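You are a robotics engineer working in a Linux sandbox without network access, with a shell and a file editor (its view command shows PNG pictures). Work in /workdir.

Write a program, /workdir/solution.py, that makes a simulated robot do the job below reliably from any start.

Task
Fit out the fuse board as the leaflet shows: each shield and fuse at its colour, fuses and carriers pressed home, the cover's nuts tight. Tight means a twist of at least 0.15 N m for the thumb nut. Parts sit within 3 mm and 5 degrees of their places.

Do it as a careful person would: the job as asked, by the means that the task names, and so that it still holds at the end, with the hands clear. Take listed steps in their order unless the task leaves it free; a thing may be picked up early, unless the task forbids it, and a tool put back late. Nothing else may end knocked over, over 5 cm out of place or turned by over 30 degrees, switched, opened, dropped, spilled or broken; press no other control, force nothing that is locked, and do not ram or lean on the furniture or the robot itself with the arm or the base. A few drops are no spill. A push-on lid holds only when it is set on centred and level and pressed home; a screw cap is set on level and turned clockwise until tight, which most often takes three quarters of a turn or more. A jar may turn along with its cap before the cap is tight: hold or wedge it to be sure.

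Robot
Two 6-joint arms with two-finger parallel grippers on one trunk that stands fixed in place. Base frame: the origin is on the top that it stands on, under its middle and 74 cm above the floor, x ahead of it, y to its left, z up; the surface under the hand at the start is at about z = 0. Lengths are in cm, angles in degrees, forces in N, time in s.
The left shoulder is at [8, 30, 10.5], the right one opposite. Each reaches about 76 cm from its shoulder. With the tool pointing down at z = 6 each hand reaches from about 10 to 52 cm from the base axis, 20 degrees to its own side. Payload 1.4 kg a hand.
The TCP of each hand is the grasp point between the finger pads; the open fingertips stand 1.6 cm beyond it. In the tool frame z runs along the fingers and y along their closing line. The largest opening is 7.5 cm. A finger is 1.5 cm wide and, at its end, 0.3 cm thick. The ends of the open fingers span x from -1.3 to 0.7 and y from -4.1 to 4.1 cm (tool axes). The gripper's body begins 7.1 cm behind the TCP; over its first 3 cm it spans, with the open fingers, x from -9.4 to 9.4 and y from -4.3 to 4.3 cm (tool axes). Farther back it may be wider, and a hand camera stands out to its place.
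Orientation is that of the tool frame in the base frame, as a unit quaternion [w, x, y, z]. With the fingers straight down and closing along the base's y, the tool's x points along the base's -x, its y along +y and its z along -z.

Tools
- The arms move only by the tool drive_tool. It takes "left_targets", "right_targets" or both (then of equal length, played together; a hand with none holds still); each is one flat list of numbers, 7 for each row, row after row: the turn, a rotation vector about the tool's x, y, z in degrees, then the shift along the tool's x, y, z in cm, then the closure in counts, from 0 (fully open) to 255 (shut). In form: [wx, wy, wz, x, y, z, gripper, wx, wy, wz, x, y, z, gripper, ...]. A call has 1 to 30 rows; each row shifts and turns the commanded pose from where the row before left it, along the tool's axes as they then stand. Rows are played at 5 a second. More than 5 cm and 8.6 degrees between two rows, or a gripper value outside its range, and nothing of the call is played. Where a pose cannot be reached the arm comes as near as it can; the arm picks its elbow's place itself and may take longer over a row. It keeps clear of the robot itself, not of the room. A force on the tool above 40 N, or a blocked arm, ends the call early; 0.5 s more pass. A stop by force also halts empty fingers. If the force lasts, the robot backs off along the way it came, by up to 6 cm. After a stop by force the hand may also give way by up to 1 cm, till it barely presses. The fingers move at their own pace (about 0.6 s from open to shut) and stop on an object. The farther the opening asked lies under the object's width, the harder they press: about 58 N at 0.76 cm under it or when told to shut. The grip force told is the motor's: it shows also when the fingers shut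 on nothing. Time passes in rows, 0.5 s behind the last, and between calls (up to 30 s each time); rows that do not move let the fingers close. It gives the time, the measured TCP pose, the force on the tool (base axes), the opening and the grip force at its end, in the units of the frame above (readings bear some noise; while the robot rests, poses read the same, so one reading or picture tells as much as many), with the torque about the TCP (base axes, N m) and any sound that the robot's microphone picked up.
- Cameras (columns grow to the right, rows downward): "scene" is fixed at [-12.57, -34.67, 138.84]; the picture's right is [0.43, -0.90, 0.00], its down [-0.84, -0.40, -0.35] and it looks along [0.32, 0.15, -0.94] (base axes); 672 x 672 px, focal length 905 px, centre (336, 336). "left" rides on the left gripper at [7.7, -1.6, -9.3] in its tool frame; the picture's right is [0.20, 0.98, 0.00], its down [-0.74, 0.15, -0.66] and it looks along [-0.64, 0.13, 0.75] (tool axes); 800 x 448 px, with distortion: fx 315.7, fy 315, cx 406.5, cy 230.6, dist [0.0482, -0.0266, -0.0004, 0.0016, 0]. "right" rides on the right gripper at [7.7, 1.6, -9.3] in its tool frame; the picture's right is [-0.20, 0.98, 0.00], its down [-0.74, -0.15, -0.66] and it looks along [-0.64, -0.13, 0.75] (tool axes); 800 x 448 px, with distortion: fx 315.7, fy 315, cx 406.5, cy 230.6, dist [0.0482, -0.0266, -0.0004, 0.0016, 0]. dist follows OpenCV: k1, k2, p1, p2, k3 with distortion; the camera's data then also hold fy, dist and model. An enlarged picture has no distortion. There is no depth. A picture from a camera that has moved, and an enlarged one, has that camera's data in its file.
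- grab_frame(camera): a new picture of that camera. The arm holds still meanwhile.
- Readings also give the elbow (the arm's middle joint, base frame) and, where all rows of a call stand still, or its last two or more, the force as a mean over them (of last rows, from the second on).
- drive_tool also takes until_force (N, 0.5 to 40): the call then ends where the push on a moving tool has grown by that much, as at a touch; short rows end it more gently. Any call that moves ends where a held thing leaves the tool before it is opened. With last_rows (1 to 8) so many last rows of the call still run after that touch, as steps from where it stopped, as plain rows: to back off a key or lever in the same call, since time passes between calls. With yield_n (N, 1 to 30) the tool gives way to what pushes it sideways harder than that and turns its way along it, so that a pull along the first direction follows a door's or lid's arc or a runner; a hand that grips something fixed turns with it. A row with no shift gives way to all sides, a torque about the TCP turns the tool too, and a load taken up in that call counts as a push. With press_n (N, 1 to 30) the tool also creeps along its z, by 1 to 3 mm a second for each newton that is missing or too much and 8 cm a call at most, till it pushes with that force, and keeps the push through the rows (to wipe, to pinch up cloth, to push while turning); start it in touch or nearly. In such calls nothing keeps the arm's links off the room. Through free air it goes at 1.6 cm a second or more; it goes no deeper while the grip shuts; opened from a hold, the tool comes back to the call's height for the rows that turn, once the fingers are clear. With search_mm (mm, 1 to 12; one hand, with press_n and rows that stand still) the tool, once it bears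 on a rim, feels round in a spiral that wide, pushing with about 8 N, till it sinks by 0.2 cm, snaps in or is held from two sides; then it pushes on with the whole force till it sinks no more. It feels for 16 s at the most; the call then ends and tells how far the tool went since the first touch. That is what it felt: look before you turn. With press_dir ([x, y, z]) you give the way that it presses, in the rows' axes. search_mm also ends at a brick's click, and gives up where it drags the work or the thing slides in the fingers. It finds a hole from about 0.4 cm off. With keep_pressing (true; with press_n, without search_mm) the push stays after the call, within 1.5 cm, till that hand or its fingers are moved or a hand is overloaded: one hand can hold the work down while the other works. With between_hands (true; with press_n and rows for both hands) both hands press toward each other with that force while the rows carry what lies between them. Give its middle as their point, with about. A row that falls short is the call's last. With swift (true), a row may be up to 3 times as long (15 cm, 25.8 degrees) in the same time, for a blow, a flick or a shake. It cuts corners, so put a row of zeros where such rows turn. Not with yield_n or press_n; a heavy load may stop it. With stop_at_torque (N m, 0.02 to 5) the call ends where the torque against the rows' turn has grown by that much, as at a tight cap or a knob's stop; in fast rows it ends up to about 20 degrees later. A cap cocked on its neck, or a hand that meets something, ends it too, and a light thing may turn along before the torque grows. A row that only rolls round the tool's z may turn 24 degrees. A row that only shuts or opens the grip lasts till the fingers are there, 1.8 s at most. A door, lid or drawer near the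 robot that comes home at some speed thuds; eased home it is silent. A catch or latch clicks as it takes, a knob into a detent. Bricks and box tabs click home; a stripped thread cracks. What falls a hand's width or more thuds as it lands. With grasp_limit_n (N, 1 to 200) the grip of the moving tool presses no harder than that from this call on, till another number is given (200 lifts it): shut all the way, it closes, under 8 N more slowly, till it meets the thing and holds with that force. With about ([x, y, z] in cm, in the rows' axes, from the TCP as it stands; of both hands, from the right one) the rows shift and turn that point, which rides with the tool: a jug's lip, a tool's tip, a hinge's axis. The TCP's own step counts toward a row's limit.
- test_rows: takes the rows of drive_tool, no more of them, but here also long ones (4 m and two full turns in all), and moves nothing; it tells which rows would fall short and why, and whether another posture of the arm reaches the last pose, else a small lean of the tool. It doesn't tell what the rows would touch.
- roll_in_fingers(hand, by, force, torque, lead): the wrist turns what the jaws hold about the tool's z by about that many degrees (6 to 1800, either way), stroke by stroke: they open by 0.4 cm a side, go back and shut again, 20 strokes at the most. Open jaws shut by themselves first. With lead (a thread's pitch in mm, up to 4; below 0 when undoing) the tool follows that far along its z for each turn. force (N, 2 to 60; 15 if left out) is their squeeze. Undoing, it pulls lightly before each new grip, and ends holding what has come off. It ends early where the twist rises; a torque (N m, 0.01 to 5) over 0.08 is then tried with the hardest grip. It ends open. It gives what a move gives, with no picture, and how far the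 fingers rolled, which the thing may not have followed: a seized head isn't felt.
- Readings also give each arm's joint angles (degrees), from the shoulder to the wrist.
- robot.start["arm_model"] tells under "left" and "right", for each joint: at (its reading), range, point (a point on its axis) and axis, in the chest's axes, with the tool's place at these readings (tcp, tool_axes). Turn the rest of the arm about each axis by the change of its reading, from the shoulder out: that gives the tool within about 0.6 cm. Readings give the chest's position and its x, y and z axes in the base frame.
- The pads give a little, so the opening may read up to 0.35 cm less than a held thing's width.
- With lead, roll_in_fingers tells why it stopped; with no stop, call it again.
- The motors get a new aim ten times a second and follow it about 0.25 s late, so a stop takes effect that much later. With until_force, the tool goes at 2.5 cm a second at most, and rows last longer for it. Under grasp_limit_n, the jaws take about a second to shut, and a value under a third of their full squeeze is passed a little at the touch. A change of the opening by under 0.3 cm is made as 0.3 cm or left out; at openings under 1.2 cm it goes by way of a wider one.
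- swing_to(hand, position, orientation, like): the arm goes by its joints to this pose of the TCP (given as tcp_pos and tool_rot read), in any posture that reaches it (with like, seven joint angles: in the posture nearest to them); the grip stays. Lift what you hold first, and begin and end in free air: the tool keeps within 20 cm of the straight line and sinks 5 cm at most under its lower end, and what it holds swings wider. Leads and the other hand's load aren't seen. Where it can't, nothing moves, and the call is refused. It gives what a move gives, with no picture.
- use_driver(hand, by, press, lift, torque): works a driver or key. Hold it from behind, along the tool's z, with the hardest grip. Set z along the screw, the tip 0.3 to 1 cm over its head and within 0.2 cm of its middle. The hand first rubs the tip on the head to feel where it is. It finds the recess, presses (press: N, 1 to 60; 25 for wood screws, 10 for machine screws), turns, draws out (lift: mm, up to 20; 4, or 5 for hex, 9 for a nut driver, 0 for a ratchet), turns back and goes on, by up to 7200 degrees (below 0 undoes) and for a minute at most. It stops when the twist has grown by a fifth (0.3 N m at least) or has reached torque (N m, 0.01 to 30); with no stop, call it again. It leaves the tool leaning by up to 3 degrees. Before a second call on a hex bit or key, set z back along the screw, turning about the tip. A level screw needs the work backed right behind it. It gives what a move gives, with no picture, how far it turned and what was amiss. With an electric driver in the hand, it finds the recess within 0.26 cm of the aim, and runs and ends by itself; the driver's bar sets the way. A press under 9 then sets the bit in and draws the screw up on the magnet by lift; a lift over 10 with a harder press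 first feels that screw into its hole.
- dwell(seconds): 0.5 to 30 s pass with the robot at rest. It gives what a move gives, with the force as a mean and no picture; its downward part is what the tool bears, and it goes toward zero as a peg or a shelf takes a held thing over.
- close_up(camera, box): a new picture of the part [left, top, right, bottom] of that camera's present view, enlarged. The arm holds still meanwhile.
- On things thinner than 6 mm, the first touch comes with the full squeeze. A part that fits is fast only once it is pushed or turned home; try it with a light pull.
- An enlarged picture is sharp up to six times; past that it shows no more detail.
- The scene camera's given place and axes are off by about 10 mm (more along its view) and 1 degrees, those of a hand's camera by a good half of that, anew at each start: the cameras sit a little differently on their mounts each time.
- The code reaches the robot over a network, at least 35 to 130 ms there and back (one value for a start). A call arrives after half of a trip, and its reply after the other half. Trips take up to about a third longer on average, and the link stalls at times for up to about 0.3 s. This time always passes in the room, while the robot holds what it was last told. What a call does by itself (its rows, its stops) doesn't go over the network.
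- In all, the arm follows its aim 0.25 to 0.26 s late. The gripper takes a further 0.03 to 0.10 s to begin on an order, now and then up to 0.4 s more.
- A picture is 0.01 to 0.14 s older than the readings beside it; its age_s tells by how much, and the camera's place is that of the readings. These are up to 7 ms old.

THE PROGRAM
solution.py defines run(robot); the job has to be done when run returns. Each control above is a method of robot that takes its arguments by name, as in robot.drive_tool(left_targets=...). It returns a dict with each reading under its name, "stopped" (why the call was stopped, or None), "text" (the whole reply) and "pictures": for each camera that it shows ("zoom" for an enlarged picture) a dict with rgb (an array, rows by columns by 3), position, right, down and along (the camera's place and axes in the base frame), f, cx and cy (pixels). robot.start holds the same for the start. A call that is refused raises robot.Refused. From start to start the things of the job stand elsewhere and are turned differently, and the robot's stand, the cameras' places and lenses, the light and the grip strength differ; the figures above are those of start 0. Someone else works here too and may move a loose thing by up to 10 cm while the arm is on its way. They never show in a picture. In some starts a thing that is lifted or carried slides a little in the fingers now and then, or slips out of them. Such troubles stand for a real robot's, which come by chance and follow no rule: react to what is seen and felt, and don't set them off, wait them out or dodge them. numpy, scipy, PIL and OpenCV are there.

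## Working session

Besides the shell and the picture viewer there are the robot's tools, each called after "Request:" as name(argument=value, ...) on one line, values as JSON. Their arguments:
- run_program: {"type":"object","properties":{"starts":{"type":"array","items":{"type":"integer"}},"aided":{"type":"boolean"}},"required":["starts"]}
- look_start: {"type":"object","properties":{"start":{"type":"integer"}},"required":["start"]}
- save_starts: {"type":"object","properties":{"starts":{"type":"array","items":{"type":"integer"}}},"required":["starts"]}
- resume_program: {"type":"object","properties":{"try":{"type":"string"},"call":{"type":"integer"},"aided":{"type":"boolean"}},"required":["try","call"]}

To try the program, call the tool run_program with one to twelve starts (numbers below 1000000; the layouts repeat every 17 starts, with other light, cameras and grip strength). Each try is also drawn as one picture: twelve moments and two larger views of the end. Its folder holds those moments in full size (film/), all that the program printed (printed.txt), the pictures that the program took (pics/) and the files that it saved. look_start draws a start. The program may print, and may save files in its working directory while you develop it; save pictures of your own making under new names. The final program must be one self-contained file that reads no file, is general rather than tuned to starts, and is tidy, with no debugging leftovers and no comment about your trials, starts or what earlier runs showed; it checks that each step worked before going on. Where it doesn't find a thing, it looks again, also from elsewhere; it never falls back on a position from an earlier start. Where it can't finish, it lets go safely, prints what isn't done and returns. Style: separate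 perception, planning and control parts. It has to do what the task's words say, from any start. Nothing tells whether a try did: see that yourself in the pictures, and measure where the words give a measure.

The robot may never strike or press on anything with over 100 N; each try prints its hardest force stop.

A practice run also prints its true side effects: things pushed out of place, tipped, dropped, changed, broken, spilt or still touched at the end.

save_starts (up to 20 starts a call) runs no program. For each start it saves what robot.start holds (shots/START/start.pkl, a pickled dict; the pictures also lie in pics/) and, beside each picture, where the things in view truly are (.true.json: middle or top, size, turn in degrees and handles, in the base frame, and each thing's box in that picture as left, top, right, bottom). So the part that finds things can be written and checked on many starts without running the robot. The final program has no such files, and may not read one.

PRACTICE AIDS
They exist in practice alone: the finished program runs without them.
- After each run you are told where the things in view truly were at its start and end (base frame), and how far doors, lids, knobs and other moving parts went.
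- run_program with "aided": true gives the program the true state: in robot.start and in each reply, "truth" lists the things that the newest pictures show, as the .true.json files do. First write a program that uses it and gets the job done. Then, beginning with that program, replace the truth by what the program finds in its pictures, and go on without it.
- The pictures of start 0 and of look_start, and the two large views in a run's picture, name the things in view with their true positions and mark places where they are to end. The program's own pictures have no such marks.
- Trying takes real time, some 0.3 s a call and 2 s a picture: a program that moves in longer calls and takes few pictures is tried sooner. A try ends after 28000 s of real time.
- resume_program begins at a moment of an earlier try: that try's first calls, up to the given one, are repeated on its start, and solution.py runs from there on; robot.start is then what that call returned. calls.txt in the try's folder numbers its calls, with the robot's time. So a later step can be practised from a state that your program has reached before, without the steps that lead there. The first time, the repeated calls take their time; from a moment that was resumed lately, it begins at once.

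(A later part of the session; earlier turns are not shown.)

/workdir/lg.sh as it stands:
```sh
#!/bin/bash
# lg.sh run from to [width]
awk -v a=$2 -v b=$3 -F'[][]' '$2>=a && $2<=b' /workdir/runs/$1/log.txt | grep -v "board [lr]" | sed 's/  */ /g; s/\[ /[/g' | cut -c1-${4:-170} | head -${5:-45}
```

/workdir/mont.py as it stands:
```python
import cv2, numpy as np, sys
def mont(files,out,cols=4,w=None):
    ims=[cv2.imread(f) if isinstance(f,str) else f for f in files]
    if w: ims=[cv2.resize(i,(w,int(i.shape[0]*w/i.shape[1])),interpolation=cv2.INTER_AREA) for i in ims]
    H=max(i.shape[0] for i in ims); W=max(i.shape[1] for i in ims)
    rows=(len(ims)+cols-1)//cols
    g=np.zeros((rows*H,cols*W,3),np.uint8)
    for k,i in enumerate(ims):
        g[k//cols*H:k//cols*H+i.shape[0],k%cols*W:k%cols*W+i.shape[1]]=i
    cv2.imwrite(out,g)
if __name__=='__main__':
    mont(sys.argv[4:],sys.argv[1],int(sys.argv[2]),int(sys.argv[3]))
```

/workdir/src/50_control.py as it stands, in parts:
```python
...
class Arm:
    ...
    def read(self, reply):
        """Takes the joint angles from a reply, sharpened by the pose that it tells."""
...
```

View /workdir/runs/074_start152/film.png

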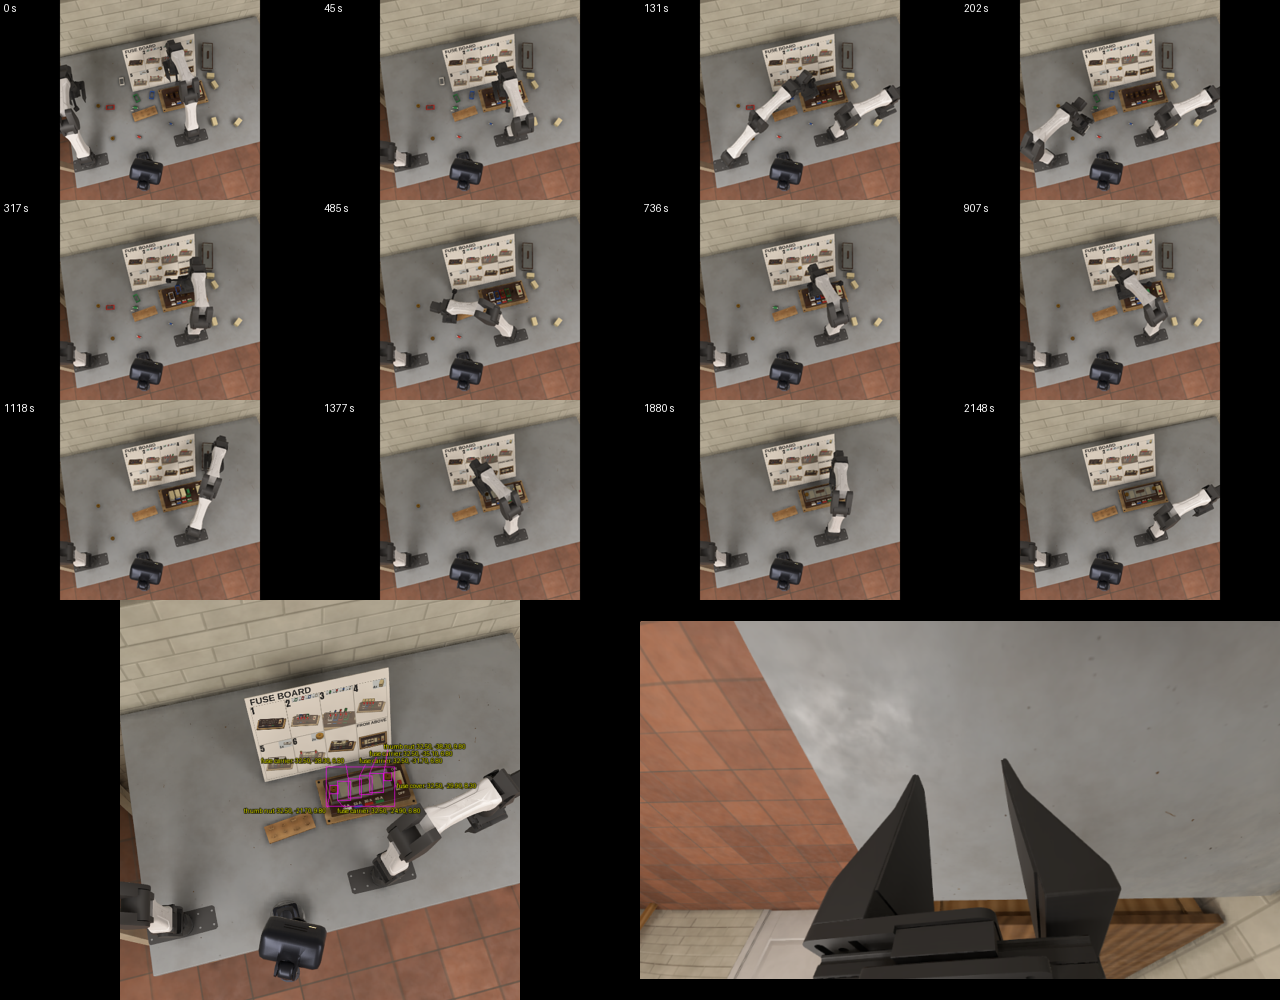

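```bash
cd /workdir && grep ">> seated white fuse" runs/074_start152/log.txt | cut -c1-170; ./lg.sh 074_start152 105 175 170 40; grep -n "board [lr]" runs/074_start152/log.txt | awk -F'[][]' '$2>120 && $2<175' | cut -c1-170; sed -n '128,136p' runs/074_start152/calls.txt
```

```text
[484] >> seated white fuse [-0.    0.    0.44 -7.21 -0.28 -2.78] [([32.2, -24.9, 6.9], -95.0, 116, [6.4, 7.4])]
[499] >> seated white fuse [  0.     0.08   0.47 -14.82  -0.04  -0.35] [([32.2, -24.9, 6.6], -124.0, 115, [5.8, 7.4])]
[504] >> seated white fuse [ -0.     0.09   0.03 -13.92   0.06   0.52] [([32.2, -24.9, 6.6], -124.0, 115, [5.8, 7.4])]
[121] lower 0.57 z 6.51 F [0.8 -2.2 0.7] w 5.22
[126] held l 0.80 [31.03 -25.4 8.05] slope 0.6 yaw 88.6 grip [1.13 -0. 1.29 61.59 -0.18 168.92] w 5.22
[132] held l 0.87 [30.74 -25.07 8.79] slope 0.5 yaw 88.8 grip [1.13 -0. 1.29 -61.56 -0.23 -169.12] w 5.22
[133] !! Trying again: the left arm didn't get where it was sent
[135] held l 0.87 [31.08 -25.6 8.77] slope 0.2 yaw 88.7 grip [1.13 -0.01 1.28 61.69 0.23 168.99] w 5.22
[140] held l 0.83 [30.79 -25.28 8.69] slope 0.6 yaw 88.0 grip [1.14 -0. 1.29 61.54 -0.11 168.87] w 5.22
[148] lower 4.41 z 10.40 F [-1.6 1.5 -0.6] w 5.22
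[153] held l 0.86 [30.8 -25.26 7.78] slope 0.5 yaw 88.8 grip [1.13 -0. 1.28 61.85 -0.12 168.89] w 5.22
[159] held l 0.90 [30.79 -25.4 8.79] slope 0.4 yaw 88.3 grip [1.12 -0. 1.28 61.51 0.19 168.93] w 5.22
[164] !! Trying again: the board doesn't show where it should
[165] held l 0.86 [30.75 -25.2 8.09] slope 0.8 yaw 89.1 grip [1.13 -0.01 1.28 -61.66 -0.08 -169. ] w 5.22
28:[125]    board l 0.82 [ 30.68 -30.32   0.07] slope 0.4 yaw -91.4 off [-0.03 -0.    0.06 -0.32  0.12 -0.06] B [ 30.69 -30.4  -91.34]
30:[131]    board l 0.80 [ 30.72 -30.39   0.09] slope 0.3 yaw -91.4 off [-0.01  0.02  0.06 -0.3   0.05 -0.07] B [ 30.69 -30.42 -91.38]
34:[139]    board l 0.74 [ 30.79 -30.48   0.16] slope 0.2 yaw -91.2 off [ 0.04  0.04  0.09 -0.1   0.2   0.08] B [ 30.7  -30.46 -91.39]
37:[152]    board l 0.76 [ 30.68 -30.46   0.  ] slope 0.2 yaw -91.5 off [ 0.   -0.01  0.01 -0.16  0.05 -0.08] B [ 30.7  -30.47 -91.41]
39:[158]    board l 0.83 [ 30.69 -30.49  -0.03] slope 0.1 yaw -91.4 off [ 0.02 -0.   -0.02  0.04  0.06  0.  ] B [ 30.7  -30.47 -91.4 ]
41:[164]    board l 0.48 [ 30.67 -30.47   0.11] slope 0.1 yaw -91.5 off [ 0.   -0.03  0.11 -0.03  0.09 -0.08] B [ 30.7  -30.47 -91.4 ]
128 165.8 s drive_tool
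129 166.8 s drive_tool
130 166.9 s close_up
131 167.0 s close_up
132 168.0 s close_up
133 169.0 s drive_tool
134 169.8 s swing_to
135 169.9 s close_up
136 170.9 s swing_to
```

```bash
cd /workdir && python3 mont.py v/a.png 3 520 $(ls runs/074_start152/dbg/* | grep -E "/(0484|0499|0504)_.*seated") $(ls runs/074_start152/dbg/* | grep -E "/(0131|0164)_.*board") | head; cat > dev/t45.py <<'E'
import sys,re,glob,ast,numpy as np
H={'white':(.3175,1.15),'blue':(.52,1.3),'red':(.635,1.45),'green':(.835,1.75)}
rows=[]
for d in sorted(glob.glob('/workdir/runs/0[67]*')):
    try: L=open(d+'/log.txt').read().split('\n')
    except: continue
    last=None
    for l in L:
        if '>> seated' in l: last=l
        if 'checkpoint' in l and 'fuse' in l and last and '[([' in last and 'None' not in last:
            c=last.split()[3]; t=ast.literal_eval(last[last.index('[(['):])[0]
            o=np.array(re.search(r'fuse \[([^\]]*)\]',last).group(1).split(),float)
            r,h=H[c]; roll=np.radians(t[2]); exp=2*r*(abs(np.cos(roll))+abs(np.sin(roll)))
            rows.append((c,d[-12:],o,t[3][1]-t[3][0]-exp,t))
for c in H:
    R=[r for r in rows if r[0]==c]; a=np.abs([r[2][3] for r in R]); print(c,len(R),'tilt seen pct',np.percentile(a,[50,80,90,95,100]).round(1),'z',np.percentile([r[2][2] for r in R],[0,10,50,90,100]))
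    for r in R:
        if abs(r[2][3])>5 or r[3]>.2: print('   ',r[1],r[2],'%.2f'%r[3],r[4])
E
python3 dev/t45.py
```

```text
white 47 tilt seen pct [ 6.3  7.1  7.4  7.9 13.9] z [-0.04 -0.02  0.    0.02  0.03]
    062_start113 [ 0.   -0.09  0.03 -6.51 -0.   -3.78] 0.05 ([32.4, 35.1, 6.5], 90.0, 1, [6.1, 6.8])
    062_start115 [-0.   -0.01  0.01  6.54 -0.    4.33] 0.05 ([32.5, -24.9, 6.5], -90.0, 1, [6.1, 6.8])
    062_start116 [-0.    0.01  0.01 -6.8  -0.   -4.48] 0.02 ([32.5, 25.1, 6.5], -90.0, 4, [6.1, 6.8])
    062_start118 [-0.   -0.03  0.    7.77 -0.    4.66] -0.07 ([32.4, -24.9, 6.5], -90.0, 104, [6.1, 6.8])
    062_start119 [ 0.    0.02 -0.02  6.34  0.   -3.88] -0.01 ([32.5, -4.9, 6.4], 90.0, 7, [6.1, 6.8])
    067_start111 [ 0.    0.    0.01 -6.86  0.   -3.93] 0.05 ([32.5, 15.1, 6.5], -90.0, 1, [6.1, 6.8])
    067_start112 [-0.    0.02  0.01  6.78 -0.    4.04] 0.03 ([32.5, -24.9, 6.5], -90.0, 3, [6.1, 6.8])
    067_start113 [-0.   -0.03  0.03 -7.06  0.   -3.99] 0.04 ([32.5, 35.1, 6.5], 90.0, 2, [6.1, 6.8])
    067_start120 [ 0.    0.03  0.    6.4   0.   -3.55] 0.04 ([32.5, -14.9, 6.5], -90.0, 2, [6.1, 6.8])
    067_start122 [-0.    0.02  0.02  7.21 -0.    4.75] 0.05 ([32.5, -24.9, 6.5], 90.0, 1, [6.1, 6.8])
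    069_start126 [-0.   -0.04  0.01  7.23 -0.    4.22] 0.04 ([32.4, -24.9, 6.5], -90.0, 152, [6.0, 6.9])
    070_start128 [-0.   -0.01  0.   -6.75 -0.   -4.35] 0.03 ([32.5, 15.1, 6.5], -90.0, 3, [6.1, 6.8])
    070_start129 [-0.   -0.02 -0.    7.3  -0.    4.28] 0.05 ([32.5, -24.9, 6.5], -90.0, 1, [6.1, 6.8])
    070_start132 [ 0.   -0.03  0.02  7.15 -0.    4.33] 0.03 ([32.5, -24.9, 6.5], -90.0, 3, [6.1, 6.8])
    070_start133 [-0.   -0.    0.01 -7.93  0.   -4.63] 0.04 ([32.5, 25.1, 6.5], -90.0, 2, [6.1, 6.8])
    070_start135 [-0.   -0.04  0.01  7.41 -0.    4.47] -0.08 ([32.4, -24.9, 6.5], 90.0, 105, [6.1, 6.8])
    071_start136 [ 0.    0.04 -0.01  5.55  0.   -2.91] 0.00 ([32.5, -4.9, 6.4], 90.0, 6, [6.1, 6.8])
    071_start138 [-0.   -0.01 -0.   -7.46  0.   -4.16] 0.05 ([32.5, 5.1, 6.5], -90.0, 1, [6.1, 6.8])
    071_start139 [-0.   -0.02 -0.01  7.11 -0.    4.15] 0.03 ([32.5, -24.9, 6.5], 90.0, 3, [6.1, 6.8])
    073_start143 [-0.    0.03 -0.    6.92 -0.    4.03] 0.01 ([32.5, -24.9, 6.5], -90.0, 127, [6.0, 6.9])
    073_start144 [-0.   -0.02  0.   -6.71 -0.   -4.24] 0.04 ([32.5, 5.1, 6.5], 90.0, 29, [6.0, 6.9])
    073_start146 [ 0.    0.05 -0.    6.48 -0.    4.05] 0.05 ([32.5, -24.9, 6.5], -90.0, 1, [6.1, 6.8])
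    073_start155 [ 0.   -0.01 -0.   -5.88 -0.   -3.85] 0.03 ([32.5, 5.1, 6.5], -90.0, 3, [6.1, 6.8])
    074_start149 [ 0.    0.05  0.01  6.71 -0.    3.79] 0.04 ([32.5, -24.9, 6.5], -90.0, 2, [6.1, 6.8])
    074_start150 [-0.   -0.01  0.02 -8.07 -0.   -4.63] 0.04 ([32.5, 25.1, 6.5], -90.0, 2, [6.1, 6.8])
    074_start152 [ -0.     0.09   0.03 -13.92   0.06   0.52] 0.76 ([32.2, -24.9, 6.6], -124.0, 115, [5.8, 7.4])
    074_start153 [ 0.    0.02 -0.02  5.82  0.   -3.15] 0.01 ([32.5, -4.9, 6.4], 90.0, 5, [6.1, 6.8])
    074_start154 [ 0.   -0.02 -0.    6.03 -0.   -3.49] 0.04 ([32.5, -14.9, 6.5], -90.0, 2, [6.1, 6.8])
    074_start156 [-0.   -0.03 -0.02  6.25 -0.    3.68] 0.04 ([32.4, -24.9, 6.5], 90.0, 2, [6.1, 6.8])
blue 46 tilt seen pct [3.4 5.4 5.6 5.8 7.1] z [0.   0.   0.01 0.02 0.07]
    062_start115 [-0.   -0.04  0.   -5.05  0.    3.37] 0.03 ([32.5, -28.3, 6.7], -90.0, 130, [5.9, 7.4])
    067_start111 [ 0.   -0.07  0.01 -5.25 -0.   -2.97] -0.06 ([32.5, 11.7, 6.7], 90.0, 1, [6.2, 7.2])
    069_start124 [-0.    0.01  0.05  7.1  -0.22  2.09] -0.06 ([32.5, -28.3, 6.7], -90.0, 1, [6.2, 7.2])
    069_start126 [ 0.    0.05  0.01  5.51 -0.    3.29] 0.00 ([32.5, -28.3, 6.7], -90.0, 27, [6.0, 7.4])
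    070_start129 [0.   0.06 0.02 6.51 0.   3.55] -0.06 ([32.5, -28.3, 6.7], 90.0, 1, [6.2, 7.2])
    070_start132 [ 0.    0.02  0.01  5.4  -0.    3.09] 0.00 ([32.5, -28.3, 6.7], -90.0, 153, [6.0, 7.4])
    070_start134 [-0.   -0.01  0.    5.58  0.   -3.13] 0.04 ([32.4, 31.7, 6.7], 90.0, 129, [5.9, 7.4])
    070_start135 [-0.   -0.03  0.01 -5.77  0.37  3.51] -0.08 ([32.5, -28.3, 6.7], 90.0, 2, [6.2, 7.2])
    071_start136 [-0.   -0.07  0.01 -5.01  0.    3.08] -0.06 ([32.5, -8.3, 6.7], -90.0, 127, [6.0, 7.4])
    071_start139 [-0.   -0.03  0.01 -5.5  -0.    3.05] -0.06 ([32.5, -28.3, 6.7], -90.0, 1, [6.2, 7.2])
    073_start143 [ 0.    0.01  0.02  5.66 -0.    3.2 ] -0.06 ([32.5, -28.3, 6.7], -90.0, 53, [6.0, 7.4])
    073_start146 [ 0.   -0.01  0.01  5.27 -0.    3.11] 0.02 ([32.5, -28.3, 6.7], 90.0, 2, [6.1, 7.2])
    073_start155 [ 0.   -0.08  0.01 -5.33  0.   -3.17] -0.06 ([32.5, 1.7, 6.7], -90.0, 127, [6.0, 7.4])
    074_start149 [-0.   -0.    0.02  5.02 -0.    2.84] -0.06 ([32.5, -28.3, 6.7], -90.0, 127, [6.0, 7.4])
    074_start150 [-0.   -0.01  0.02  5.64  0.   -3.25] -0.08 ([32.5, 21.7, 6.7], -90.0, 2, [6.2, 7.2])
    074_start154 [-0.   -0.04  0.01 -5.75  0.    3.79] -0.07 ([32.5, -18.3, 6.7], 90.0, 24, [6.0, 7.3])
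    074_start156 [ 0.   -0.01  0.02  5.02  0.    2.83] 0.02 ([32.5, -28.3, 6.7], 90.0, 2, [6.1, 7.2])
red 46 tilt seen pct [3.6 4.6 4.8 5.  5.5] z [0.01 0.02 0.03 0.04 0.05]
    073_start148 [ 0.   -0.01  0.02 -5.49  0.    2.97] -0.09 ([32.5, -1.7, 6.8], 90.0, 1, [6.2, 7.4])
    074_start151 [-0.   -0.05  0.03 -5.05 -0.   -2.7 ] -0.11 ([32.5, 28.3, 6.8], 90.0, 2, [6.2, 7.4])
green 45 tilt seen pct [3.4 3.9 4.3 4.4 4.6] z [-0.02 -0.01  0.    0.01  0.01]
```

View /workdir/v/a.png

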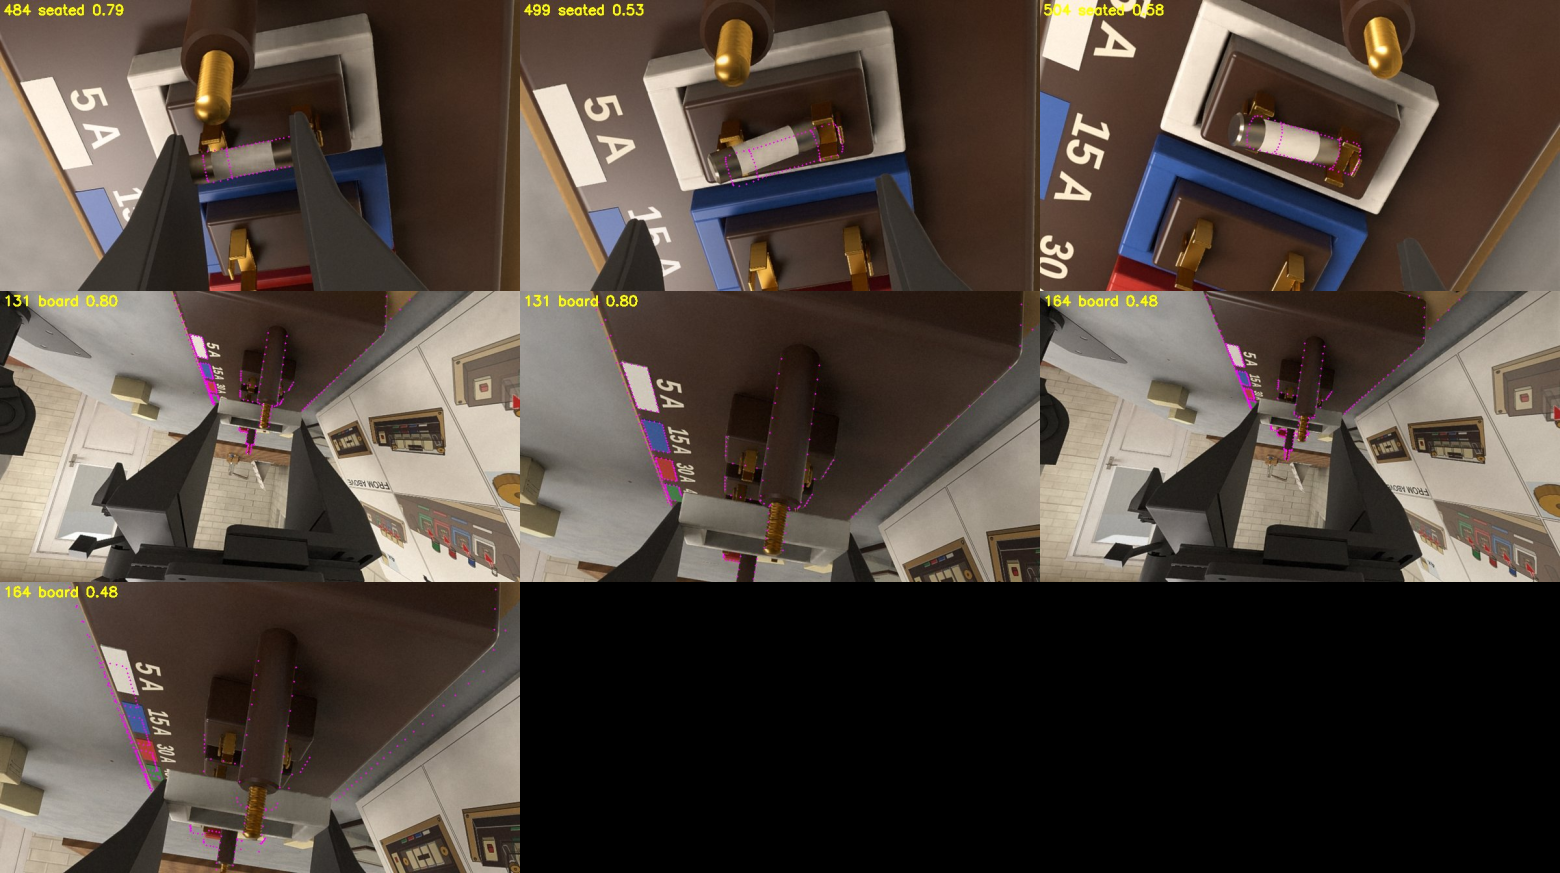

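```bash
cd /workdir && ls && wc -l src/*.py && grep -n "def " src/38_scout.py src/60_job.py
```

```text
build.py
catches.py
dev
lg.sh
lint.py
mont.py
pick.sh
pics
res.sh
runs
shots
sol_v043.py
solution.py
src
src_bak38
src_bak43
src_bak52
src_bak62
src_bak66
src_bak69
src_bak70
src_bak73
src_bak74
start0
sumlog.py
v
    22 src/00_head.py
   161 src/10_geometry.py
    84 src/20_shape.py
   242 src/22_things.py
    87 src/24_kinematics.py
   197 src/30_vision.py
    81 src/32_calibration.py
   253 src/34_detect.py
   195 src/36_world.py
   195 src/38_scout.py
   446 src/40_planning.py
   272 src/50_control.py
   547 src/60_job.py
  2782 total
src/38_scout.py:10:def zoom_for(arm, place, size):
src/38_scout.py:18:    def __init__(self, robot, world, arms):
src/38_scout.py:22:    def overview(self):
src/38_scout.py:32:    def align(self, views, seen):
src/38_scout.py:40:    def fingers(self, arm):
src/38_scout.py:52:    def learn(arm, views, found, height=None):
src/38_scout.py:58:    def board(self, arm, spot=None, doubt=1.0, enough=0.5, blocks=()):
src/38_scout.py:72:    def thing(self, arm, thing, radius, anew=False):
src/38_scout.py:107:    def beside_board(self, arm, thing):
src/38_scout.py:113:    def surroundings(self, arm, place, radius):
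src/38_scout.py:119:    def board_top(self, arm):
src/38_scout.py:134:    def everything(self, arm):
src/38_scout.py:140:    def held(self, arm):
src/38_scout.py:169:    def deepen(arm, drop):
src/38_scout.py:175:    def seated(self, arm, thing, home):
src/60_job.py:27:    def __init__(self, robot):
src/60_job.py:38:    def holder(self):
src/60_job.py:41:    def go(self, arm, goal):
src/60_job.py:45:    def park(self, but=None):
src/60_job.py:50:    def travel(self, arm, goal):
src/60_job.py:57:    def hover(self, arm, pose):
src/60_job.py:67:    def survey(self):
src/60_job.py:95:    def look_about(self):
src/60_job.py:105:    def calibrate(self, arm):
src/60_job.py:120:    def searches(self, near):
src/60_job.py:144:    def board_searches(self, *yaws):
src/60_job.py:153:    def find(self, kind):
src/60_job.py:166:    def fetch(self, seat):
src/60_job.py:197:    def take(self, thing, move):
src/60_job.py:225:    def reach_round(arm, thing, grip):
src/60_job.py:246:    def let_go(self, arm, play, lift):
src/60_job.py:254:    def lay_down(self, arm):
src/60_job.py:274:    def bring(self, arm, seat):
src/60_job.py:283:    def line_up(self, arm, seat, home, height):
src/60_job.py:296:    def feel_in(self, arm, seat, home, enough, push=0):
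src/60_job.py:317:    def is_home(self, arm, thing, home):
src/60_job.py:332:    def is_near(self, thing, home, distance):
src/60_job.py:335:    def press_home(self, arm, thing, home):
src/60_job.py:352:    def screw_home(self, arm, thing, home):
src/60_job.py:366:    def finish(self, arm, thing, seat, home):
src/60_job.py:375:    def put(self, arm, seat, home):
src/60_job.py:381:    def revisit(self, seat):
src/60_job.py:392:    def start_shield(self, arm, seat, home):
src/60_job.py:396:    def start_fuse(self, arm, seat, home):
src/60_job.py:417:    def start_carrier(self, arm, seat, home):
src/60_job.py:421:    def start_cover(self, arm, seat, home):
src/60_job.py:425:    def start_nut(self, arm, seat, home):
src/60_job.py:430:    def screw_down(self, arm, place):
src/60_job.py:440:    def level_nut(self, arm, seat, perch):
src/60_job.py:451:    def grip_nut(arm, pose, squeeze):
src/60_job.py:462:    def tighten(self, arm, first, last):
src/60_job.py:480:    def recover(self):
src/60_job.py:492:    def prepare(self):
src/60_job.py:502:    def fill(self, seat):
src/60_job.py:526:    def stand_clear(self):
src/60_job.py:537:def run(robot):
```

```bash
cd /workdir && cat src/60_job.py
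```

```text
# ======================================================================================
# The job
# ======================================================================================

LIGHT_SQUEEZE, SQUEEZE, HARDEST_SQUEEZE = 18, 40, 200
SNUG, TIGHT = 0.12, 0.35    # twists as they are read, with the joints' friction in them
MOST_TURNS = 9
LIGHT_PUSH, PUSH, HARD_PUSH = 18, 26, 31
FLEX = 0.07    # how far the arm bends at a light touch
ATTEMPTS = 16
# Inward bearing, distance from the arm's foot and yaw of the places from which a hand looks for a lost thing.
LOOKOUTS = ((0, 19, -30), (-20, 19, -30), (-50, 29, 0), (-50, 29, 30), (-62, 29, 30), (30, 19, 30), (30, 24, -55),
            (40, 24, 55), (5, 19, -85), (-5, 19, 85), (65, 24, -55))
# Where to try, along the board's axes, when a thing catches on its way down; it is lined up anew for each round.
ROUNDS = [(0.08, 0.1) * np.array(offsets) for offsets in (
    [(0, 0)],
    [(1, 0), (-1, 0), (0, 0), (2, 0), (-2, 0)],
    [(0.5, 1), (-0.5, -1), (1.5, 0), (-1.5, 0), (-0.5, 1), (0.5, -1)],
    [(3, 0), (-3, 0), (0, 2), (0, -2), (0, 0)],
    [(2, 1), (-2, -1), (2, -1), (-2, 1), (4.5, 0), (-4.5, 0)])]


class Job:
    """Goes through the leaflet's steps, checks each one, and tries again where one goes wrong."""

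    def __init__(self, robot):
        self.robot, calibration = robot, Calibration()
        self.arms = [Arm(robot, side, calibration) for side in ("left", "right")]
        self.world = World(calibration)
        self.scout = Scout(robot, self.world, self.arms)
        self.planner = Planner(self.world, self.arms)
        self.search = None    # the search for a lost thing, where it left off
        self.asides = itertools.cycle((0, -14, 7, -7))    # each search looks from other places than the last
        self.begun = []    # the times that are left to come back to a seat at which a thing was last had

    @property
    def holder(self):
        return next((arm for arm in self.arms if arm.held), None)

    def go(self, arm, goal):
        if np.abs(arm.posture - goal).max() > 1.5:
            arm.traverse(self.planner.route(arm, goal))

    def park(self, but=None):
        for arm in self.arms:
            if arm is not but and not arm.parked:
                self.go(arm, PARKED)

    def travel(self, arm, goal):
        """Parks the other arm, then takes this one to a posture."""
        if goal is None:
            raise Setback("the %s arm doesn't reach that far" % arm.side)
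        self.park(arm)
        self.go(arm, goal)

    def hover(self, arm, pose):
        """Takes an arm to where it looks down on a pose of the tool; if that fails, the pose isn't chosen again."""
        try:
            self.travel(arm, self.planner.backed_off(arm, pose, LOOK_HEIGHT))
        except Setback:
            self.planner.avoid(arm, pose, 14)
            raise

    # Finding things

    def survey(self):
        for arm in self.arms:
            arm.get_in_step()
            arm.follow([swung(0), PARKED], rest=2)
            self.scout.fingers(arm)
        views = [self.scout.overview()]
        for arm in self.arms:
            arm.follow([swung(35)])
        views.append(self.scout.overview())
        for arm in self.arms:
            arm.follow([PARKED])
            arm.open_to(WIDEST)
        seen = sight_board(views)
        found = seen if seen.score > 0.55 else best_of([seen, sight_board(self.look_about())])
        if not found.score:
            raise Setback("the board can't be found")
        self.world.calibration.set_board(found.pose)
        for arm in sorted(self.arms, key=lambda each: norm(found.pose[:3, 3] - each.kin.foot)):
            self.calibrate(arm)
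        if found is seen:
            self.scout.align(views, seen.pose)
        leaflet = sight_leaflet(views, self.world.board)
        if leaflet.score < 0.5:
            leaflet = best_of([leaflet, sight_leaflet(self.look_about(), self.world.board)])
        self.world.leaflet = leaflet.pose
        for view in views:
            self.world.observe(view)

    def look_about(self):
        """Wide views of the table ahead from both hands."""
        views = []
        for arm in self.arms:
            for azimuth in (-40, 0, 40):
                arm.follow([lookout(arm, azimuth, 22, 0)], rest=2)
                views.append(arm.look())
            arm.follow([PARKED])
        return views

    def calibrate(self, arm):
        """Looks at the board from three sides, and from more where it doesn't show well, to learn the arm's errors."""
        towards, seen = self.world.board[:3, 3] - arm.kin.foot, 0
        for aside, yaw in ((0, 0), (-20, 40), (20, -40), (-10, 20), (10, -20), (-25, 60), (25, -60)):
            if seen < 3:
                arm.follow([lookout(arm, bearing(towards) + aside, np.clip(norm(towards) - 8, 18, 25), yaw)], rest=2)
                try:
                    self.scout.board(arm, doubt=1.5 if seen else 4, enough=0.7)
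                    seen += 1
                except Setback as setback:
                    print("Looking again:", setback)
        arm.follow([PARKED])
        if not seen:
            raise Setback("the %s hand doesn't see the board" % arm.side)

    def searches(self, near):
        """Looks for loose things from one place after another, beginning round a place where one was."""
        board = self.world.board[:3, 3]
        for arm in self.arms:
            arm.open_to(WIDEST)
            if near is not None and norm(arm.tool[:3, 3] - near) < 25:
                self.scout.everything(arm)
                yield
        if near is not None and norm((near - board)[:2]) < 20:
            yield from self.board_searches(0, 50)
        for angle in (-80, 35, -25):
            for arm in self.arms:
                self.go(arm, swung(angle))
            self.world.observe(self.scout.overview())
            yield
        aside = next(self.asides)
        for arm in sorted(self.arms, key=lambda each: norm(each.kin.foot - (board if near is None else near))):
            inward = -np.sign(arm.kin.foot[1])
            for azimuth, radius, yaw in LOOKOUTS:
                self.travel(arm, lookout(arm, inward * (azimuth + aside), radius, inward * yaw))
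                self.scout.everything(arm)
                yield
        yield from self.board_searches(-50, 25)

    def board_searches(self, *yaws):
        board = self.world.board[:3, 3]
        arm = min(self.arms, key=lambda each: norm(board - each.kin.foot))
        towards = board - arm.kin.foot
        for yaw in yaws:
            self.travel(arm, lookout(arm, bearing(towards), np.clip(norm(towards) - 6, 18, 25), yaw))
            self.scout.board_top(arm)
            yield

    def find(self, kind):
        """The loose things of a kind; searches if none is known, and after a false find goes on from there."""
        lost = self.world.loose(kind)
        while not any(thing.score > 0.2 for thing in self.world.loose(kind)):
            self.search = self.search or self.searches(lost[0].place if lost else None)
            if next(self.search, "done"):
                self.search = None
                self.world.misses.clear()
                raise Setback("the %s can't be found" % kind.name)
        return [thing for thing in self.world.loose(kind) if thing.score > 0.2]

    # Taking things and laying them down

    def fetch(self, seat):
        """Takes a thing for a seat, or first the fuse that lies on it."""
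        things = self.find(seat.kind)
        if self.planner.robot_near(np.array([thing.place for thing in things]), 16):
            self.park()
        thing, move = self.planner.choose(things, seat)
        for lap in range(5):
            arm, expected, ready = move.arm, taking_pose(thing.pose, move.grip), thing.ready
            over = frame(thing.place + Z * 1.5, tool_turn(bearing(expected[:3, 1]) - 90))
            if thing.toppled and not lap and self.planner.permitted(arm, over):
                expected = over    # from there it shows which way it lies
            self.hover(arm, expected)
            arm.open_to(move.opening)
            self.scout.beside_board(arm, thing)
            self.scout.surroundings(arm, thing.place, thing.kind.half.max() + 6)
            if not self.scout.thing(arm, thing, 1.5, anew=True):
                self.world.miss(thing)
                raise Setback("the %s isn't where it was" % thing.kind.name)
            burden, pose = self.world.burden(thing), taking_pose(thing.pose, move.grip)
            if burden:
                thing, move = self.planner.choose([burden], None)
            elif (thing.ready != ready or lean_cost(pose) == NEVER
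                  or lap < 2 and not self.planner.still_good(thing, move)):
                thing, move = self.planner.choose([thing], seat if thing.kind is seat.kind else None)
            elif close(pose, expected, 2.5, 25):
                try:
                    return self.take(thing, move)
                except Setback:
                    self.planner.avoid(arm, taking_pose(thing.pose, move.grip), 14)
                    raise

    def take(self, thing, move):
        arm, name = move.arm, thing.kind.name
        for _ in range(4):
            ready = raised(taking_pose(thing.pose, move.grip), READY)
            if close(arm.tool, ready, 0.25, 3):
                break
            arm.settle(ready, 0.15, 2)
            if not self.scout.thing(arm, thing, 0.8):
                thing.score = 0
                raise Setback("the %s has gone" % name)
        pose = self.reach_round(arm, thing, move.grip)
        if pose is not None:
            fuse, skew = thing.kind.family == "fuse", move.grip.skew
            tool = arm.shut_at(pose, SQUEEZE, 0.06 + 0.15 * thing.kind.height if fuse else 0.3)
            excess = arm.opening - move.grip.width
            if -0.4 < excess < (0.06 + 0.02 * abs(skew) if fuse else 0.3 + 0.06 * abs(skew)):
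                askew = bool(skew) and excess > 0.15
                arm.take_hold(thing, inverse(tool) @ stepped(thing.pose, (0, 0, 0, 0, 0, 0 if askew else skew)), askew)
                self.search = None
                arm.glide(ready, 0.6)
                if not self.scout.held(arm):
                    raise Setback("the %s has left the hand" % name)
                return
            arm.open_to(move.opening)
        arm.glide(ready)
        raise Setback("the fingers didn't get hold of the %s" % name)

    @staticmethod
    def reach_round(arm, thing, grip):
        """Brings the open fingers down round a thing. Gives the pose to shut them at, or None if they are held up.

        Beside a fuse they feel for the table, to get their depth right.
        """
        pose, eye = taking_pose(thing.pose, grip), (arm.tool @ arm.mount)[:3, 3]
        if thing.kind.family == "fuse" and thing.on_table:
            table = raised(pose, -carry(pose, finger_points(2.0))[:, 2].min())
            arm.settle(raised(table, 0.7), 0.1, 1)
            early = arm.lower(raised(table, -1.5), give=0.55) - 1.5 + FLEX
            if early > 0.8:
                return None
            thing.pose = shifted(thing.pose, (eye - thing.place) * early / (eye - thing.place)[2])
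            pose = taking_pose(thing.pose, grip)
            arm.glide(pose, 0.7)
            return pose
        arm.settle(raised(pose, 1.2), 0.1, 1)
        arm.glide(pose, 0.35)
        stays = arm.tool[2, 3] - pose[2, 3]
        return None if stays > 0.6 else raised(pose, stays if stays > 0.3 else 0)

    def let_go(self, arm, play, lift):
        thing, pose = arm.held, arm.tool @ arm.hold
        arm.open_to(arm.opening + play)
        thing.take(Fit(pose, None, 0.9))
        arm.held, thing.held = None, False
        arm.rise(lift)
        return thing

    def lay_down(self, arm):
        """Lays the held thing on a bare place from which it can be taken to its seat."""
        thing = arm.held
        seat = next(seat for seat in seats() if seat.kind is thing.kind and seat.name not in self.world.filled)
        for _ in range(3):
            pose = self.planner.setting_down(arm, seat)
            self.hover(arm, pose @ levelled(thing.kind, inverse(arm.hold)))
            self.scout.surroundings(arm, pose[:3, 3], thing.kind.half.max() + 5)
            if clearance(carry(pose, skin(thing.kind)), self.planner.soft_bodies()) > 0.5:
                break
        self.scout.held(arm)
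        pose = pose @ levelled(thing.kind, inverse(arm.hold))
        pose = raised(pose, -carry(pose, arm.points())[:, 2].min())
        arm.glide(raised(pose, 1.2), 1.2)
        arm.lower(raised(pose, -0.8))
        self.let_go(arm, 1.0, READY)
        thing.pose = settled(thing.kind, thing.pose)

    # Fitting things

    def bring(self, arm, seat):
        """Carries the held thing over its seat. Gives its pose on the board, or None if the grip doesn't suit."""
        grip = inverse(arm.hold)
        cost, home = self.planner.seating(arm, seat, grip, arm.opening, self.planner.hard_bodies())
        if cost == NEVER or arm.askew or arm.held.toppled:
            return None
        self.travel(arm, arm.kin.solve(raised(home @ levelled(seat.kind, grip), seat.entry + 0.6)))
        return inverse(self.world.board) @ home

    def line_up(self, arm, seat, home, height):
        """Brings the held thing to a height right over its home, by eye. Gives the tool's pose for home."""
        for _ in range(4):
            board = self.scout.board(arm, home[:3, 3])
            if not self.scout.held(arm):
                raise Setback("the %s has left the hand" % seat.kind.name)
            pose = board @ home @ levelled(seat.kind, inverse(arm.hold))
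            lined_up = close(arm.tool, raised(pose, height), 0.25, 1.5)
            arm.settle(raised(pose, height))
            if lined_up:
                break
        return pose

    def feel_in(self, arm, seat, home, enough, push=0):
        """Lowers the held thing to within enough of its home, trying a little to each side where it catches.

        A push fit gets its push once the thing is that far down.
        """
        for offsets in ROUNDS:
            pose, height = self.line_up(arm, seat, home, seat.entry), seat.entry
            for offset in offsets:
                aim = shifted(pose, self.world.board[:3, :2] @ offset)
                arm.settle(raised(aim, height), 0.04)
                stays = arm.lower(raised(aim, -0.1)) - 0.1
                if push and stays < enough:
                    arm.push_down(push)
                    stays = arm.tool[2, 3] - aim[2, 3]
                if stays < (0.3 if push else enough):
                    return
                height = stays + 0.45
                arm.glide(raised(arm.tool, 0.45), 0.4)
            arm.glide(raised(arm.tool, seat.entry - height))
        raise Setback("the %s won't go on" % seat.kind.name)

    def is_home(self, arm, thing, home):
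        """Looks whether a thing is home, from other places too if it doesn't show well."""
        start, thing.score = arm.tool, 0
        for yaw, back in ((0, 0), (35, 3), (-35, 3), (0, 7)):
            posture = self.planner.backed_off(arm, stepped(start, (0, 0, 0, 0, 0, yaw)), back) if back else arm.posture
            if posture is not None:
                self.go(arm, posture)
                off = self.scout.seated(arm, thing, home)
                if off is not None:
                    height, angle = (0.11, 14) if thing.kind.family == "fuse" else (0.28, 4.5)
                    home_already = norm(off[:3]) < 0.28 and off[2] < height and norm(off[3:]) < angle
                    if home_already or thing.score > 0.8:
                        return home_already
        return False

    def is_near(self, thing, home, distance):
        return thing.score > 0 and norm((thing.place - carry(self.world.board, home[:3, 3]))[:2]) < distance

    def press_home(self, arm, thing, home):
        """Pushes a thing that sits in its seat with the fingertips. Tells whether it is then seen to be home."""
        yaw = bearing(arm.tool[:3, 1]) - 90
        for force in (PUSH, HARD_PUSH, HARD_PUSH):
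            if not self.is_near(thing, home, 1.0):
                break
            tips = self.planner.pressing(arm, thing.place + Z * thing.kind.height, yaw)
            arm.glide(raised(tips, 0.9))
            arm.open_to(0)
            arm.settle(raised(tips, 0.25))
            arm.push_down(force)
            arm.glide(raised(tips, 1.5))
            arm.open_to(2 * thing.kind.half[1] + 2)
            if self.is_home(arm, thing, home):
                return True
        return False

    def screw_home(self, arm, thing, home):
        """Screws down a nut that sits on its stud. Tells whether it has got tight and is seen to be home."""
        for _ in range(2):
            if not self.is_near(thing, home, 0.6):
                break
            level = carry(self.world.board, home[:3, 3])[2]
            place = np.r_[thing.place[:2], np.clip(thing.place[2] - THREAD, level, level + 0.3)]
            tight = arm.manages(self.screw_down, arm, place)
            arm.open_to(4.5)
            arm.rise(2.2)
            if self.is_home(arm, thing, home) and tight:
                return True
        return False

    def finish(self, arm, thing, seat, home):
        """Sees a thing home that has been let go in its seat."""
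        ways = {"fuse": self.press_home, "carrier": self.press_home, "nut": self.screw_home}
        if not ways.get(thing.kind.family, self.is_home)(arm, thing, home):
            if thing.score > 0 and thing.kind is not NUT:
                self.begun.clear()
            raise Setback("the %s isn't home" % seat.name)
        self.world.fit_in(thing, seat, home)

    def put(self, arm, seat, home):
        thing = arm.held
        self.begun = [(arm, thing, home, arm.posture)] * 3
        getattr(self, "start_" + thing.kind.family)(arm, seat, home)
        self.finish(arm, thing, seat, home)

    def revisit(self, seat):
        """Goes on with a thing that may have stayed in its seat when the work on it was broken off."""
        arm, thing, home, posture = self.begun.pop()
        self.travel(arm, posture)
        arm.open_to(2 * thing.kind.half[1] + 2)
        self.is_home(arm, thing, home)
        if not self.is_near(thing, home, 1.0):
            self.begun.clear()
            raise Setback("the %s isn't in its seat" % seat.name)
        self.finish(arm, thing, seat, home)

    def start_shield(self, arm, seat, home):
        self.feel_in(arm, seat, home, 0.35)
        self.let_go(arm, 1.0, 3.8)

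    def start_fuse(self, arm, seat, home):
        """Feels for the top of the clips, then pushes the held fuse in till the fingertips meet them."""
        top = mouth(seat.kind)
        pose = self.line_up(arm, seat, home, seat.entry)
        self.scout.deepen(arm, np.clip(arm.lower(raised(pose, top - 1.2), 0.2) - 1.2 + FLEX, -0.7, 0.5))
        along = 0
        for leeway in np.linspace(0, 0.04, 5):
            arm.glide(raised(arm.tool, 0.7), 0.4)
            aim = shifted(self.line_up(arm, seat, home, top + 0.55), self.world.board[:3, 1] * along)
            for height in (0.3, 0.1):
                arm.settle(raised(aim, top + height), 0.035)
            if norm((arm.tool - aim)[:2, 3]) > 0.04 + 0.3 * seat.kind.height:
                continue
            arm.push_down(LIGHT_PUSH)
            off = self.scout.seated(arm, arm.held, home)
            if off is not None:
                if off[2] < top - 0.3 or off[2] < top - 0.05 + 2.5 * leeway and abs(off[1]) < 0.06 + leeway:
                    return self.let_go(arm, 0.9, 0.9 + seat.kind.height)
                along = np.clip(along - 0.7 * off[1], -0.15, 0.15)
        raise Setback("the %s won't start in its clips" % seat.name)

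    def start_carrier(self, arm, seat, home):
        self.feel_in(arm, seat, home, 1.0, PUSH)
        self.let_go(arm, 1.4, 2.6)

    def start_cover(self, arm, seat, home):
        self.feel_in(arm, seat, home, 0.9)
        self.let_go(arm, 1.4, 5)

    def start_nut(self, arm, seat, home):
        self.level_nut(arm, seat, shifted(home, (-0.36 * home[0, 3], 0, 0)))
        self.feel_in(arm, seat._replace(entry=1.1), raised(home, THREAD), 0.27)
        self.let_go(arm, 1.2, 0)

    def screw_down(self, arm, place):
        """Turns a nut with a light grip, stroke by stroke, till it is snug, and then tight."""
        first, last = self.planner.stroke(arm, place)
        for turned in np.arange(0, MOST_TURNS * 360, max(norm(step_between(first, last)[3:]), 30)):
            self.grip_nut(arm, raised(first, 0.2 * (turned < 720)), LIGHT_SQUEEZE)
            snug = not arm.manages(arm.glide, raised(last, -0.1)) or arm.twist > SNUG
            if (snug or turned > (MOST_TURNS - 2) * 360) and self.tighten(arm, first, last):
                return
        raise Setback("the nut doesn't get tight")

    def level_nut(self, arm, seat, perch):
        """Stands the nut on the cover and takes it anew, so that it sits level and at a known depth in the fingers."""
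        pose = self.line_up(arm, seat, perch, seat.entry)
        arm.lower(raised(pose, -1.1), 0.25)
        nut = arm.tool @ arm.hold
        place = np.r_[nut[:2, 3], (pose @ arm.hold)[2, 3]]
        self.grip_nut(arm, nut_grip(place, bearing(arm.tool[:3, 1]) - 90), SQUEEZE)
        arm.hold, arm.droop = inverse(arm.tool) @ upright(place, bearing(nut[:3, 0])), None
        arm.rise(seat.entry)

    @staticmethod
    def grip_nut(arm, pose, squeeze):
        arm.open_to(3.4)
        arm.glide(pose)
        if norm(step_between(arm.tool, pose)[:3]) > 0.15:
            arm.get_in_step()
            arm.settle(pose, 0.08, 2)
        arm.shut(squeeze)
        if not 1.7 < arm.opening < 2.6:
            arm.open_to(4.5)
            raise Setback("the fingers didn't shut on the nut as they should")

    def tighten(self, arm, first, last):
        """Turns a nut on in small steps with the hardest grip. Tells whether it has got tight."""
        share, most = 4 / norm(step_between(first, last)[3:]), 0
        for _ in range(4):
            self.grip_nut(arm, first, HARDEST_SQUEEZE)
            for step in range(1, 9):
                went_on = arm.manages(arm.glide, blend(first, last, min(1, step * share)))
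                most = max(most, arm.twist)
                if most > TIGHT:
                    return True
                if not went_on:
                    break
            if most < SNUG:
                break
        return most > 0.8 * TIGHT

    # Going through the steps

    def recover(self):
        """Gets the arms back under control and clear, and notes a thing that has left the hand."""
        for arm in self.arms:
            if not arm.in_step:
                arm.get_in_step()
            if arm.held and not self.scout.held(arm):
                self.let_go(arm, 1.0, 0).score = 0
            elif not arm.held and arm.closure == 255:
                arm.open_to(arm.opening + 1)
            if not arm.parked:
                arm.rise(3)

    def prepare(self):
        for attempt in range(3):
            try:
                if attempt:
                    self.recover()
                return self.survey()
            except Setback as setback:
                print("Trying again:", setback)
        raise Setback("the table couldn't be surveyed")

    def fill(self, seat):
        """Goes on till a seat has its thing."""
        self.begun.clear()
        for attempt in range(ATTEMPTS):
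            try:
                if attempt:
                    self.recover()
                if self.holder is None and self.begun:
                    return self.revisit(seat)
                self.begun.clear()
                if self.holder is None:
                    self.fetch(seat)
                arm = self.holder
                if arm is not None:
                    arm.tries += 1
                    home = self.bring(arm, seat) if arm.held.kind is seat.kind and arm.tries <= 2 else None
                    if home is not None:
                        return self.put(arm, seat, home)
                    self.lay_down(arm)
            except Setback as setback:
                print("Trying again:", setback)
                self.world.upset.add(seat.kind)
        raise Setback("the %s couldn't be fitted" % seat.name)

    def stand_clear(self):
        """Lays down what is still held and parks the arms."""
        for arm in self.arms:
            try:
                if arm.held:
                    self.lay_down(arm)
                self.go(arm, PARKED)
            except Setback as setback:
                print("Not parked:", setback)


def run(robot):
    job = Job(robot)
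    try:
        job.prepare()
        for seat in seats():
            job.fill(seat)
    except Setback as setback:
        print("Stopped:", setback)
    job.stand_clear()
    undone = [seat.name for seat in seats() if seat.name not in job.world.filled]
    print("Not done: " + ", ".join(undone) if undone else "The fuse board is fitted out.")
```

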